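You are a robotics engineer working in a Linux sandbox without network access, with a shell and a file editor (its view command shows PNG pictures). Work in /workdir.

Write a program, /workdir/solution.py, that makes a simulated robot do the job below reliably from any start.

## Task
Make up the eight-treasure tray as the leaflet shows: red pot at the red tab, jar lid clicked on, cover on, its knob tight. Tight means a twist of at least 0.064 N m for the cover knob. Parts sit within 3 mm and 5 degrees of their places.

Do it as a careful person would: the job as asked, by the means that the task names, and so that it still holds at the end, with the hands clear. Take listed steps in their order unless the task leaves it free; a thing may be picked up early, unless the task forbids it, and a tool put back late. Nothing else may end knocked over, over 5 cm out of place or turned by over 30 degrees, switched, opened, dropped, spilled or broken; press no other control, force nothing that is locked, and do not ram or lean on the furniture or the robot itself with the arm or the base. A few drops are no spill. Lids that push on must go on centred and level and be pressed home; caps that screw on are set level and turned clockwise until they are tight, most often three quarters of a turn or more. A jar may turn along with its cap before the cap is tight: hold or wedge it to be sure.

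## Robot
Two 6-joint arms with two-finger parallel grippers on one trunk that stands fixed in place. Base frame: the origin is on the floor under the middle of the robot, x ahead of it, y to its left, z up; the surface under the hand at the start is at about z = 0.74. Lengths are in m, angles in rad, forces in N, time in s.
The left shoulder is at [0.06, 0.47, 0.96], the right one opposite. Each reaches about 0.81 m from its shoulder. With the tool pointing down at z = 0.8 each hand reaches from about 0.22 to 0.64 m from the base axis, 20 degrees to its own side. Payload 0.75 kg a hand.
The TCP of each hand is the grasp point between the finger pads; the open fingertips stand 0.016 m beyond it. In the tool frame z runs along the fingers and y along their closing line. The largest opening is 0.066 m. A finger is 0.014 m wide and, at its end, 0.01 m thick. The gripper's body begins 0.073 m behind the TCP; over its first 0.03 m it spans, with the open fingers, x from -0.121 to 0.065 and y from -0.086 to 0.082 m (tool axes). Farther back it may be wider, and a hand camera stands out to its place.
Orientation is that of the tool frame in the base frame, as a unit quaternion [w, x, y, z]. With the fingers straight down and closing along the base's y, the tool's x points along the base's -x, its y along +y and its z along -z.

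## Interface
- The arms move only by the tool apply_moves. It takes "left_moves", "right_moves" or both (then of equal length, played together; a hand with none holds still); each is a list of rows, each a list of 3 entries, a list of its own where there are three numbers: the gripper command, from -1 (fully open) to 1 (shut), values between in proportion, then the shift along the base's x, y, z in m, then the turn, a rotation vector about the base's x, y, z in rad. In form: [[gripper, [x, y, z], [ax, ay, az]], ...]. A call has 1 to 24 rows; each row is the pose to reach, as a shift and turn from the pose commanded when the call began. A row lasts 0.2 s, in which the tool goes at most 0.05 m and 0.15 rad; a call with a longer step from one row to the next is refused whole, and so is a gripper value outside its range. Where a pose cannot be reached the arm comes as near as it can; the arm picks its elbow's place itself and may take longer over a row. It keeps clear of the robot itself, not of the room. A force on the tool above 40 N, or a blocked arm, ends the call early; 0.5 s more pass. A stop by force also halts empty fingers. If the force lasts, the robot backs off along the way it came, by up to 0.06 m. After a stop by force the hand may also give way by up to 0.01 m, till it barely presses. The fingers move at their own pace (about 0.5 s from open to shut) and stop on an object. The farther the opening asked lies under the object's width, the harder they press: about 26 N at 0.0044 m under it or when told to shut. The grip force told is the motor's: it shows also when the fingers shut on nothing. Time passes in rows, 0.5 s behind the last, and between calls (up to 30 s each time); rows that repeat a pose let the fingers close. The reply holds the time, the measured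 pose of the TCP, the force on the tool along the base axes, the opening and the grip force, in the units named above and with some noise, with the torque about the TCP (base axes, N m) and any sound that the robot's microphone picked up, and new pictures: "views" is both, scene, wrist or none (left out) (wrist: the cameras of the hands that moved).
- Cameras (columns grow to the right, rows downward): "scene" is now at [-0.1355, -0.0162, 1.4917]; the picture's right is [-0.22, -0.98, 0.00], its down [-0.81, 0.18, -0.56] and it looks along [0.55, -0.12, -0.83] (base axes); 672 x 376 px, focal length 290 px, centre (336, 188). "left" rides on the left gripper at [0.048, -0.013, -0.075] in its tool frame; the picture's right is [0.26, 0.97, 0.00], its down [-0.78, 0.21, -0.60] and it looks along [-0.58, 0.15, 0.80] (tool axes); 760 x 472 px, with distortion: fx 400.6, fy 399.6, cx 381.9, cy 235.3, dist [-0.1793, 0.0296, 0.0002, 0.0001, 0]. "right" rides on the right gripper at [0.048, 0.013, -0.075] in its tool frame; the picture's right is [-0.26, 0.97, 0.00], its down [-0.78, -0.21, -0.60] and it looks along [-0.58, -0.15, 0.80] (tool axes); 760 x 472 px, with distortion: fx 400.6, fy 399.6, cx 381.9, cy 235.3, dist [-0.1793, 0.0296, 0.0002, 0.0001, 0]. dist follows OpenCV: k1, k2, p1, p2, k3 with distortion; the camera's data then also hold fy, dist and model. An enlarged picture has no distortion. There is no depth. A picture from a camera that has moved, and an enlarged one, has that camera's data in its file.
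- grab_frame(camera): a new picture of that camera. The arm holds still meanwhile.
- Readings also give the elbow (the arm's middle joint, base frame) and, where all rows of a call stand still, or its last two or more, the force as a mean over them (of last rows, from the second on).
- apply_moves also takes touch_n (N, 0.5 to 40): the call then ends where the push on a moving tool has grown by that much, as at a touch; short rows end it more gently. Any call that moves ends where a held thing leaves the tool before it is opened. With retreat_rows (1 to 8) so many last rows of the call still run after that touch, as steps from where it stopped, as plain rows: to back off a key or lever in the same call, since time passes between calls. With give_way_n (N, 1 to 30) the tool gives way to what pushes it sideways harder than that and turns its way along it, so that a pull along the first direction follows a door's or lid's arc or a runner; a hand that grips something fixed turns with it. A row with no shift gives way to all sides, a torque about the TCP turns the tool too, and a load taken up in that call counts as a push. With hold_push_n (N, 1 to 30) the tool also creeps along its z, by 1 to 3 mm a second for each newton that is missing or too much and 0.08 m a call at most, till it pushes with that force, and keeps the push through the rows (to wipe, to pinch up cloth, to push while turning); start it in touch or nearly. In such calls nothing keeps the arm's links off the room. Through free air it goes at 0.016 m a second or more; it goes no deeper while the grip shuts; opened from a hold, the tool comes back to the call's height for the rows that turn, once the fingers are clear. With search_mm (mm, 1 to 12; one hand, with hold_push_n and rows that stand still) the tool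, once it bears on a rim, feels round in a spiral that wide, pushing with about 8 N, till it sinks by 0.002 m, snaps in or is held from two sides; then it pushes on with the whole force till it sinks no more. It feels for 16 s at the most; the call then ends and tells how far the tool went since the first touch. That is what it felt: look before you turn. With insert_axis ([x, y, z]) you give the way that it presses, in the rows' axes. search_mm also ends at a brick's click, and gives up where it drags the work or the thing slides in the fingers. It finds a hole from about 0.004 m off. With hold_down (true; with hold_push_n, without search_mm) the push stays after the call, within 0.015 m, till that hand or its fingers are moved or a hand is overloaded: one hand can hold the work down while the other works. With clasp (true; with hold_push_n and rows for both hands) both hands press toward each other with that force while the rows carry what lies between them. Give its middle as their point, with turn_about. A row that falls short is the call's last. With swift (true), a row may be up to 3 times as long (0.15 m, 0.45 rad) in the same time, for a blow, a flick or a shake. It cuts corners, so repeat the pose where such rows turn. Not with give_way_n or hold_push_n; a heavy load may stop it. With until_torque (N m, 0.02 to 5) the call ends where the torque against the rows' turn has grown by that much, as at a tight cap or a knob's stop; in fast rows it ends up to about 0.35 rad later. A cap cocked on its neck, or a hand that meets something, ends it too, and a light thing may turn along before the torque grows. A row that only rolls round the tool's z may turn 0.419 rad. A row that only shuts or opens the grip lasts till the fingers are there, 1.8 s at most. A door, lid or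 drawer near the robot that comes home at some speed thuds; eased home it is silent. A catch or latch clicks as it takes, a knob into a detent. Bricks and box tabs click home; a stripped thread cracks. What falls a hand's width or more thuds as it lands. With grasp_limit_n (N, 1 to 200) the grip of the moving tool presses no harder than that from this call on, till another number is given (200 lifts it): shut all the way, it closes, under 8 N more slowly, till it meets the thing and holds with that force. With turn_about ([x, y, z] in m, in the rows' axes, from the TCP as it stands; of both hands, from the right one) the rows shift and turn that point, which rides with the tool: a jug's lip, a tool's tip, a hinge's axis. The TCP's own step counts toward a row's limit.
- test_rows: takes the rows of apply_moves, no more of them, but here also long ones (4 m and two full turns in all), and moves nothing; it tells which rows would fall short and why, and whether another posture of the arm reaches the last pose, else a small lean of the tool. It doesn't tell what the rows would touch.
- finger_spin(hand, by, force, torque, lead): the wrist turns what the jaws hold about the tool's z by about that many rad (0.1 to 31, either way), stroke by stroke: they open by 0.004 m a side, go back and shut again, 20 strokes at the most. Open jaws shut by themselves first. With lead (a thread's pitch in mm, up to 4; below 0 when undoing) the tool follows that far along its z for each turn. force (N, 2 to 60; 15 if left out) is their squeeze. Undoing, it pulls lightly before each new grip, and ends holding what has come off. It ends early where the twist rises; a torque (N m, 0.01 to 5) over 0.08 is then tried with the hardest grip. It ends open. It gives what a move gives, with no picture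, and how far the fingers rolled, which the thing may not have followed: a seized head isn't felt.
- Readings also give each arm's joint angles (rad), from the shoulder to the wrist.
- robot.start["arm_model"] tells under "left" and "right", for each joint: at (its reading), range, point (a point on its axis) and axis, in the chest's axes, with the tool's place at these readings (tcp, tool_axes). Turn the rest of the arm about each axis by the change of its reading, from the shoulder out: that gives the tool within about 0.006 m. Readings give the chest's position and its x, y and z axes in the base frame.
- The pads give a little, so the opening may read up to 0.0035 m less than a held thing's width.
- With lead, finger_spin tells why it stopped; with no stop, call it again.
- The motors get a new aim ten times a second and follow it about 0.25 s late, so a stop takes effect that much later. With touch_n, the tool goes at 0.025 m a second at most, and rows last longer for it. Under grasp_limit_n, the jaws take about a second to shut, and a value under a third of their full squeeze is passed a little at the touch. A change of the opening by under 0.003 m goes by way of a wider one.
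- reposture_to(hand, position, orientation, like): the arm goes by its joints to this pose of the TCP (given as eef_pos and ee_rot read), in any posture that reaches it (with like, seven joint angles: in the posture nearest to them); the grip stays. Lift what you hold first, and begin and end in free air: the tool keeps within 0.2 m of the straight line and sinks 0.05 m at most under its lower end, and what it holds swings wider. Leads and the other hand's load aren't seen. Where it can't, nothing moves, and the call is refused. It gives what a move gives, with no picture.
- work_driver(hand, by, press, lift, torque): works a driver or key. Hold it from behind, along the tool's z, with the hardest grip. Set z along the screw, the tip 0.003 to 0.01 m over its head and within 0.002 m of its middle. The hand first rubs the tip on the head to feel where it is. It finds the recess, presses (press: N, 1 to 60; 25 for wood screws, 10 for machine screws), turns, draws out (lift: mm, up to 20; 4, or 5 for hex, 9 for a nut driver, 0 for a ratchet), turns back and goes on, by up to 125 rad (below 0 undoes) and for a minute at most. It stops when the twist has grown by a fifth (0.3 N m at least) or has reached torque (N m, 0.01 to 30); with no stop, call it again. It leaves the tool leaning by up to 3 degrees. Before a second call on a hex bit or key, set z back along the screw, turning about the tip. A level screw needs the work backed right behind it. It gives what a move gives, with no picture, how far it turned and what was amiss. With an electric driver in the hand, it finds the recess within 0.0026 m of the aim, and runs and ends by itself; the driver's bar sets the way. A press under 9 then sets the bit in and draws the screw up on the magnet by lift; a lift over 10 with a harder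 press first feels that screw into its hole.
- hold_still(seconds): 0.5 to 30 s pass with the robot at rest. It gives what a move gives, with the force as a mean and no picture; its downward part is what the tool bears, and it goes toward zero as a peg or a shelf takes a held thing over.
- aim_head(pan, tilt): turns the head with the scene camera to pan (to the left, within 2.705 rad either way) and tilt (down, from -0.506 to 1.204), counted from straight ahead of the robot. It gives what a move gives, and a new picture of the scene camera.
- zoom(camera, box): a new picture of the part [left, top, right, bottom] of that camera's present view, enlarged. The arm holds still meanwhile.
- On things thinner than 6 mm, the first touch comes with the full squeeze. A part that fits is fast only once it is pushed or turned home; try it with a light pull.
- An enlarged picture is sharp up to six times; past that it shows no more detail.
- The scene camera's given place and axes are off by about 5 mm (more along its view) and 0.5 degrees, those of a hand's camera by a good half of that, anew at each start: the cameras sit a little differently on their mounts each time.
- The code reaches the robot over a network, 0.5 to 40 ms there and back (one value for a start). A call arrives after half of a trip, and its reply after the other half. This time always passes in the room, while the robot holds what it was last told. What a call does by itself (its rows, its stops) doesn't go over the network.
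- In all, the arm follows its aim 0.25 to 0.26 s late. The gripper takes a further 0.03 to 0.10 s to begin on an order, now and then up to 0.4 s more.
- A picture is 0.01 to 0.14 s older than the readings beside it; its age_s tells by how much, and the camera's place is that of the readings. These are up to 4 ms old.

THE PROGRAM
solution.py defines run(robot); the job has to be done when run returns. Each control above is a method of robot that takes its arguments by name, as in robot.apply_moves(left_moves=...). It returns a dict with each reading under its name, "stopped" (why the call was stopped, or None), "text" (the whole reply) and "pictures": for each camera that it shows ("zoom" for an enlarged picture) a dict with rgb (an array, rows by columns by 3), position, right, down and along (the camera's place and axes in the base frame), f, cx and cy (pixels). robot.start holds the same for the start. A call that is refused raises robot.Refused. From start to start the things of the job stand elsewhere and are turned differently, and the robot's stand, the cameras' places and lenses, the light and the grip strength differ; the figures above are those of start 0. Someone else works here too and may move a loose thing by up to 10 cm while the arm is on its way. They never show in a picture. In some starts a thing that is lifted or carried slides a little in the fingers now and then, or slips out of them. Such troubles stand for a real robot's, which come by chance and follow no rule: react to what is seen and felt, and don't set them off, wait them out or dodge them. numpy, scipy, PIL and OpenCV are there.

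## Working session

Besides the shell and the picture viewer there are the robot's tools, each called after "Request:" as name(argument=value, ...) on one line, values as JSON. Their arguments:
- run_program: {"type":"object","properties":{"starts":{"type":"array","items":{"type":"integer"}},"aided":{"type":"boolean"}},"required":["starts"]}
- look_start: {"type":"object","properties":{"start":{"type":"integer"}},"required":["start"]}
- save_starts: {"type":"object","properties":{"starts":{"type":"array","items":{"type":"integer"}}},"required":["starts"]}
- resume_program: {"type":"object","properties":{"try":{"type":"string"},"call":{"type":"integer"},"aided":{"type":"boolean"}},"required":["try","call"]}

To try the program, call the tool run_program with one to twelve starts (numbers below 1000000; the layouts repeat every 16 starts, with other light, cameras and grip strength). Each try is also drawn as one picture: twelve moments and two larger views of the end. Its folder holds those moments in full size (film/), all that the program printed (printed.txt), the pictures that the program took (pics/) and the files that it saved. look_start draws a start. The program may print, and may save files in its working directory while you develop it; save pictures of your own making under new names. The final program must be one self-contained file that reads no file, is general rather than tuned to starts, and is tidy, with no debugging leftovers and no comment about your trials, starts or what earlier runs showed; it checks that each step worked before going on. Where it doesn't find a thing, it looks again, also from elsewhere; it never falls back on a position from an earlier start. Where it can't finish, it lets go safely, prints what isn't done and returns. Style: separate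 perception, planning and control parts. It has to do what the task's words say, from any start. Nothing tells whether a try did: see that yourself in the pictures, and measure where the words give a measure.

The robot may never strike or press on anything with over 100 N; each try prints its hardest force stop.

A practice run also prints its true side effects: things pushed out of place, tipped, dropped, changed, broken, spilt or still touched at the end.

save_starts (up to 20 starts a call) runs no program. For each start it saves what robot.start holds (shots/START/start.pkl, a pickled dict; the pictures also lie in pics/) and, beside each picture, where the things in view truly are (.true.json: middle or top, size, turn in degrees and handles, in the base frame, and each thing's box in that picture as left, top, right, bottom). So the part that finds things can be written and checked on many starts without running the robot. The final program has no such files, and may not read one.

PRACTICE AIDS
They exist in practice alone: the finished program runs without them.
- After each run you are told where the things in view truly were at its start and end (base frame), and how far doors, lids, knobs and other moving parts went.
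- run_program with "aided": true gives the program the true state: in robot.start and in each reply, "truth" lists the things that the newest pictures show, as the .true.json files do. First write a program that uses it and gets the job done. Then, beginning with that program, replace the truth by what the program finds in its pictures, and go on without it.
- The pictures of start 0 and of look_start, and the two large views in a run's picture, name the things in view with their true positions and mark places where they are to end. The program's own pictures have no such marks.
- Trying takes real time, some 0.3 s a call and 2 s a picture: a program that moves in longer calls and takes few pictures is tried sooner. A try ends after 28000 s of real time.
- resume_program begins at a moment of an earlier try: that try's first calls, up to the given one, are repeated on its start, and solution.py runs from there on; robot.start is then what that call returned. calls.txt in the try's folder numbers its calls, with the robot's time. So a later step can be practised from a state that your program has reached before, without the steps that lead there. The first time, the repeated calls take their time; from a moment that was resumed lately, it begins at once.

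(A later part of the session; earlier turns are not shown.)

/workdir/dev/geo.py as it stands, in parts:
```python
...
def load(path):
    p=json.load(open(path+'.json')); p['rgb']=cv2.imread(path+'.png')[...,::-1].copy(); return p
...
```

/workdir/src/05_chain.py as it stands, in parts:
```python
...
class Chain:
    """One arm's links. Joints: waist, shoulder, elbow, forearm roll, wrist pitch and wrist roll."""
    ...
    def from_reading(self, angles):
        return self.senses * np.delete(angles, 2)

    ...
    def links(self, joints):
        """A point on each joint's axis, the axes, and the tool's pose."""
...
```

View /workdir/tmp/a.png

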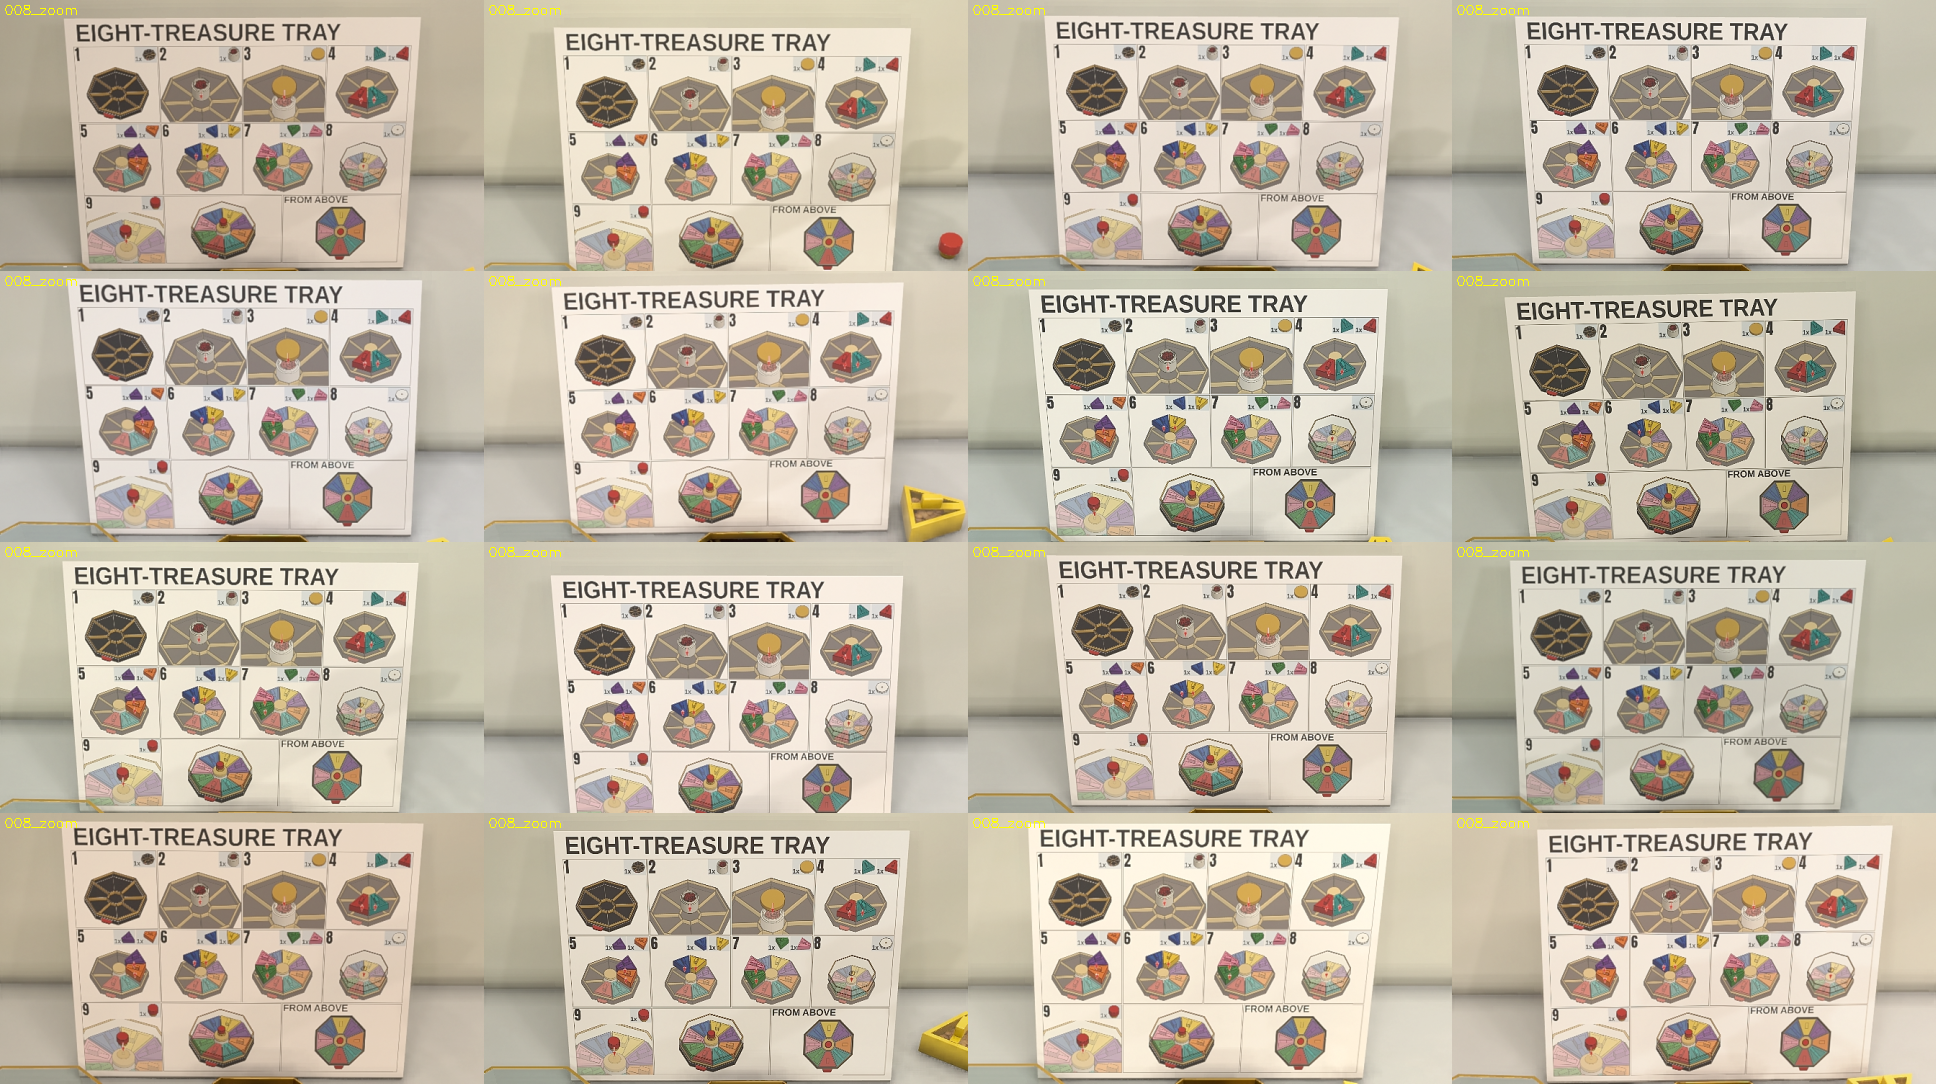

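View /workdir/tmp/b.png

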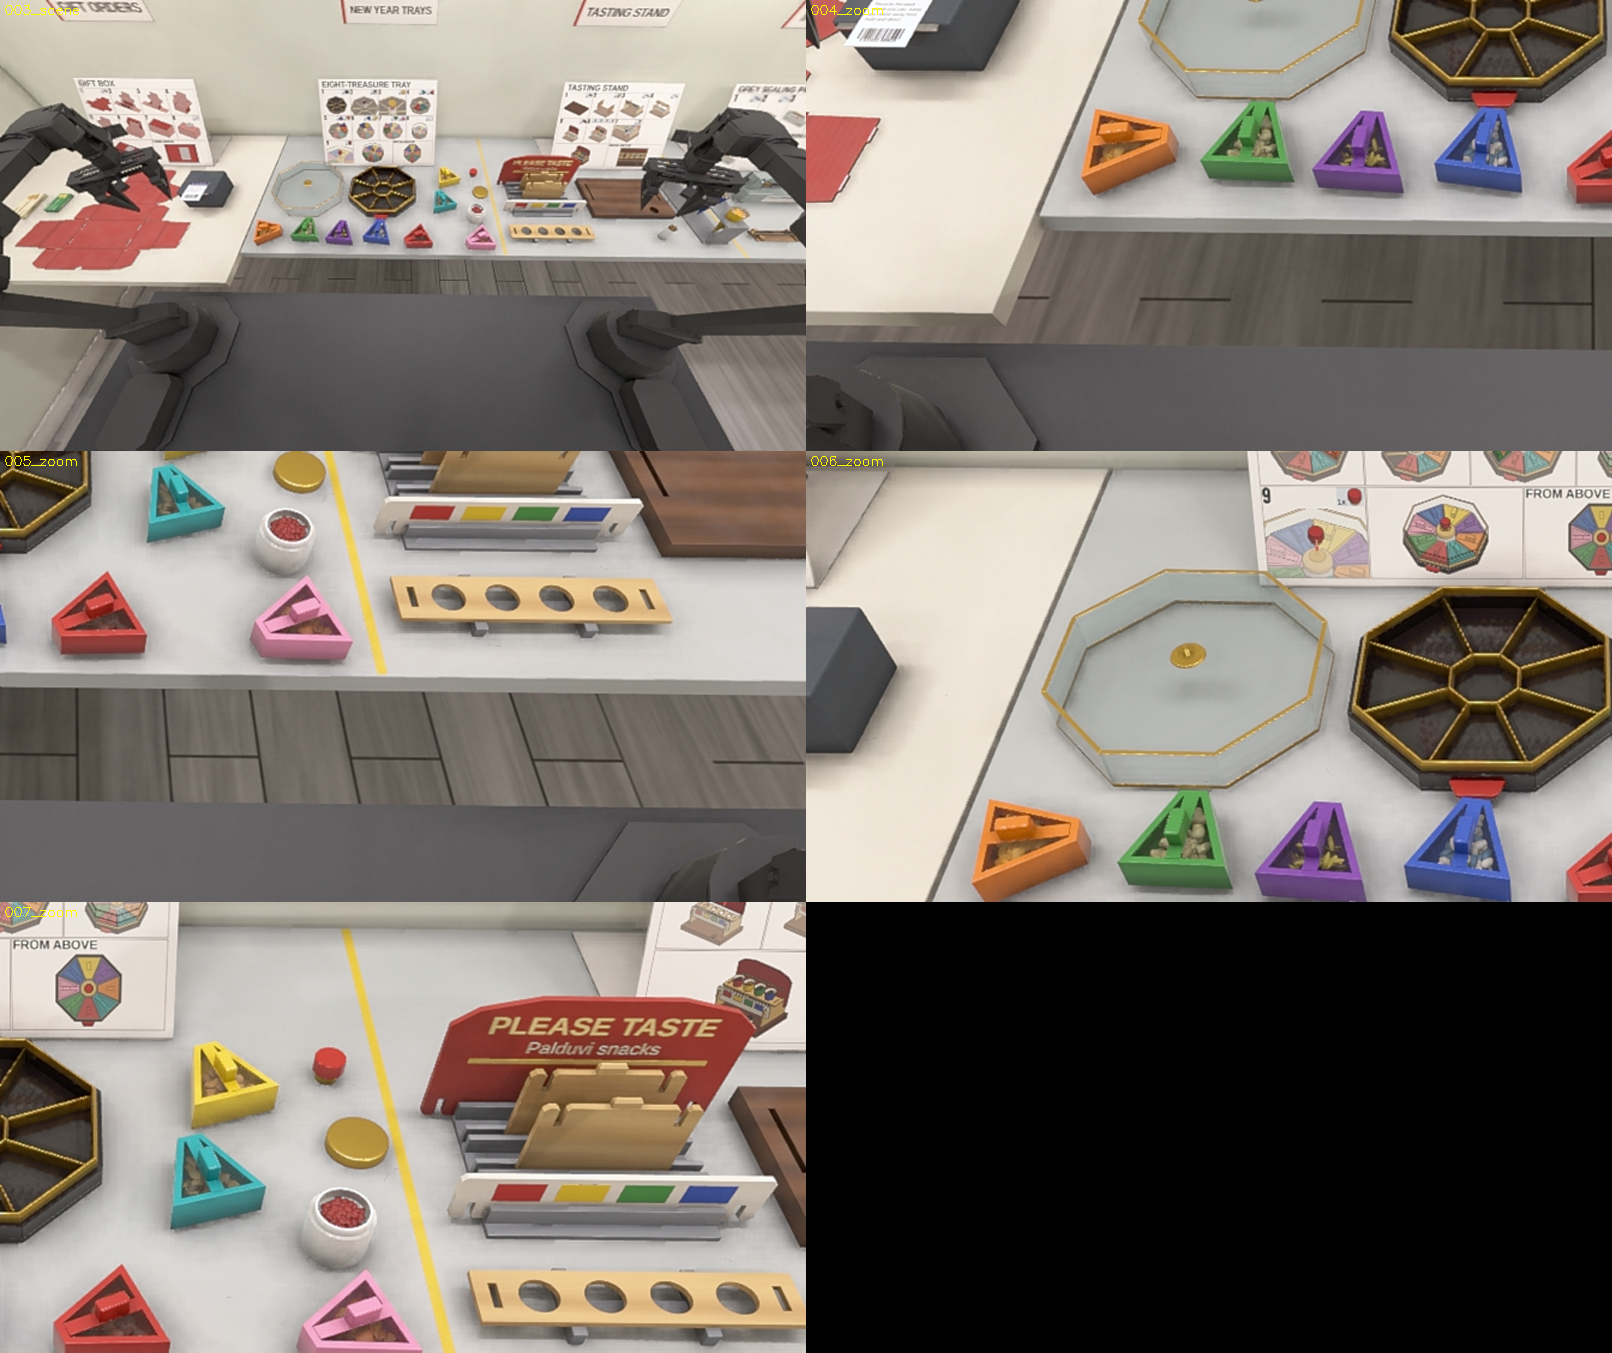

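```bash
cd /workdir; cat > dev/g13.py <<'E'
import sys,pickle,glob
for f in ('00_head','05_chain'): exec(open(f'/workdir/src/{f}.py').read())
np.set_printoptions(precision=1,suppress=True,linewidth=220)
d=pickle.load(open('/workdir/shots/1/start.pkl','rb'))
ch={h:Chain(h,d) for h in ('left','right')}
rows=[]
for k,f in enumerate(sorted(glob.glob('runs/00[89]_start*/log.pkl'))):
    for h,q0,q1,r in pickle.load(open(f,'rb')):
        c=ch[h]; q=c.from_reading(r[h+'_joint angles']); P,A,T=c.links(q)
        ext=np.hypot(*(P[3]-P[0])[:2]); lev=[A[j]@np.cross(T[:3,2],[0,0,-1]) for j in range(6)]
        rows.append((k,q1-q,q1-q0,ext,lev,q,h,np.r_[r[h+'_contact_force'],r[h+'_torque']]))
K=np.array([r[0] for r in rows]);E=np.array([r[1] for r in rows]);D=np.array([r[2] for r in rows]);X=np.array([r[3] for r in rows]);Lv=np.array([r[4] for r in rows]);Q=np.array([r[5] for r in rows])
print(X.min(),X.max())
for j in range(6):
    m=abs(D[:,j])>(0.04 if j!=1 else 0.045); s=np.sign(D[:,j]); x=X-0.45
    A=np.c_[np.ones(len(x)),s,x,s*x,Lv[:,j],Q[:,j]-Q[:,j].mean()][m]; y=E[m,j]*1e3
    w=np.linalg.lstsq(A,y,rcond=None)[0]; res=y-A@w
    per=np.array([np.linalg.lstsq(A[K[m]==k,:2],res[K[m]==k],rcond=None)[0] for k in range(16)])
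    print(j,m.sum(),'const,stick,ext,stick*ext,lever,q',w,'res',res.std().round(1),'per start std',per.std(0),'rest',(res-(A[:,:2]*per[K[m]]).sum(1)).std().round(1))
E
python3 dev/g13.py
```

```text
0.25917283591623447 0.5802525927602814
0 135 const,stick,ext,stick*ext,lever,q [ 0.5  5.3 -0.3 -3.3  0.   0.3] res 2.5 per start std [0.8 1.3] rest 2.1
1 173 const,stick,ext,stick*ext,lever,q [-19.3  12.7   3.4  19.9  -3.9 -19.6] res 3.5 per start std [1.8 1.1] rest 2.9
2 395 const,stick,ext,stick*ext,lever,q [-8.2  8.8  5.8 -2.9  1.7 -0.2] res 5.9 per start std [1.8 1. ] rest 5.6
3 152 const,stick,ext,stick*ext,lever,q [ -0.5   2.4   2.6  -0.6 -19.1  -3.9] res 3.2 per start std [1.2 1. ] rest 2.8
4 392 const,stick,ext,stick*ext,lever,q [-0.4  3.6  2.1  2.6 -9.5 -2.7] res 4.2 per start std [1.  0.7] rest 4.0
5 194 const,stick,ext,stick*ext,lever,q [0.3 5.6 2.4 2.8 0.  1.8] res 4.4 per start std [1.7 1.4] rest 3.8
```

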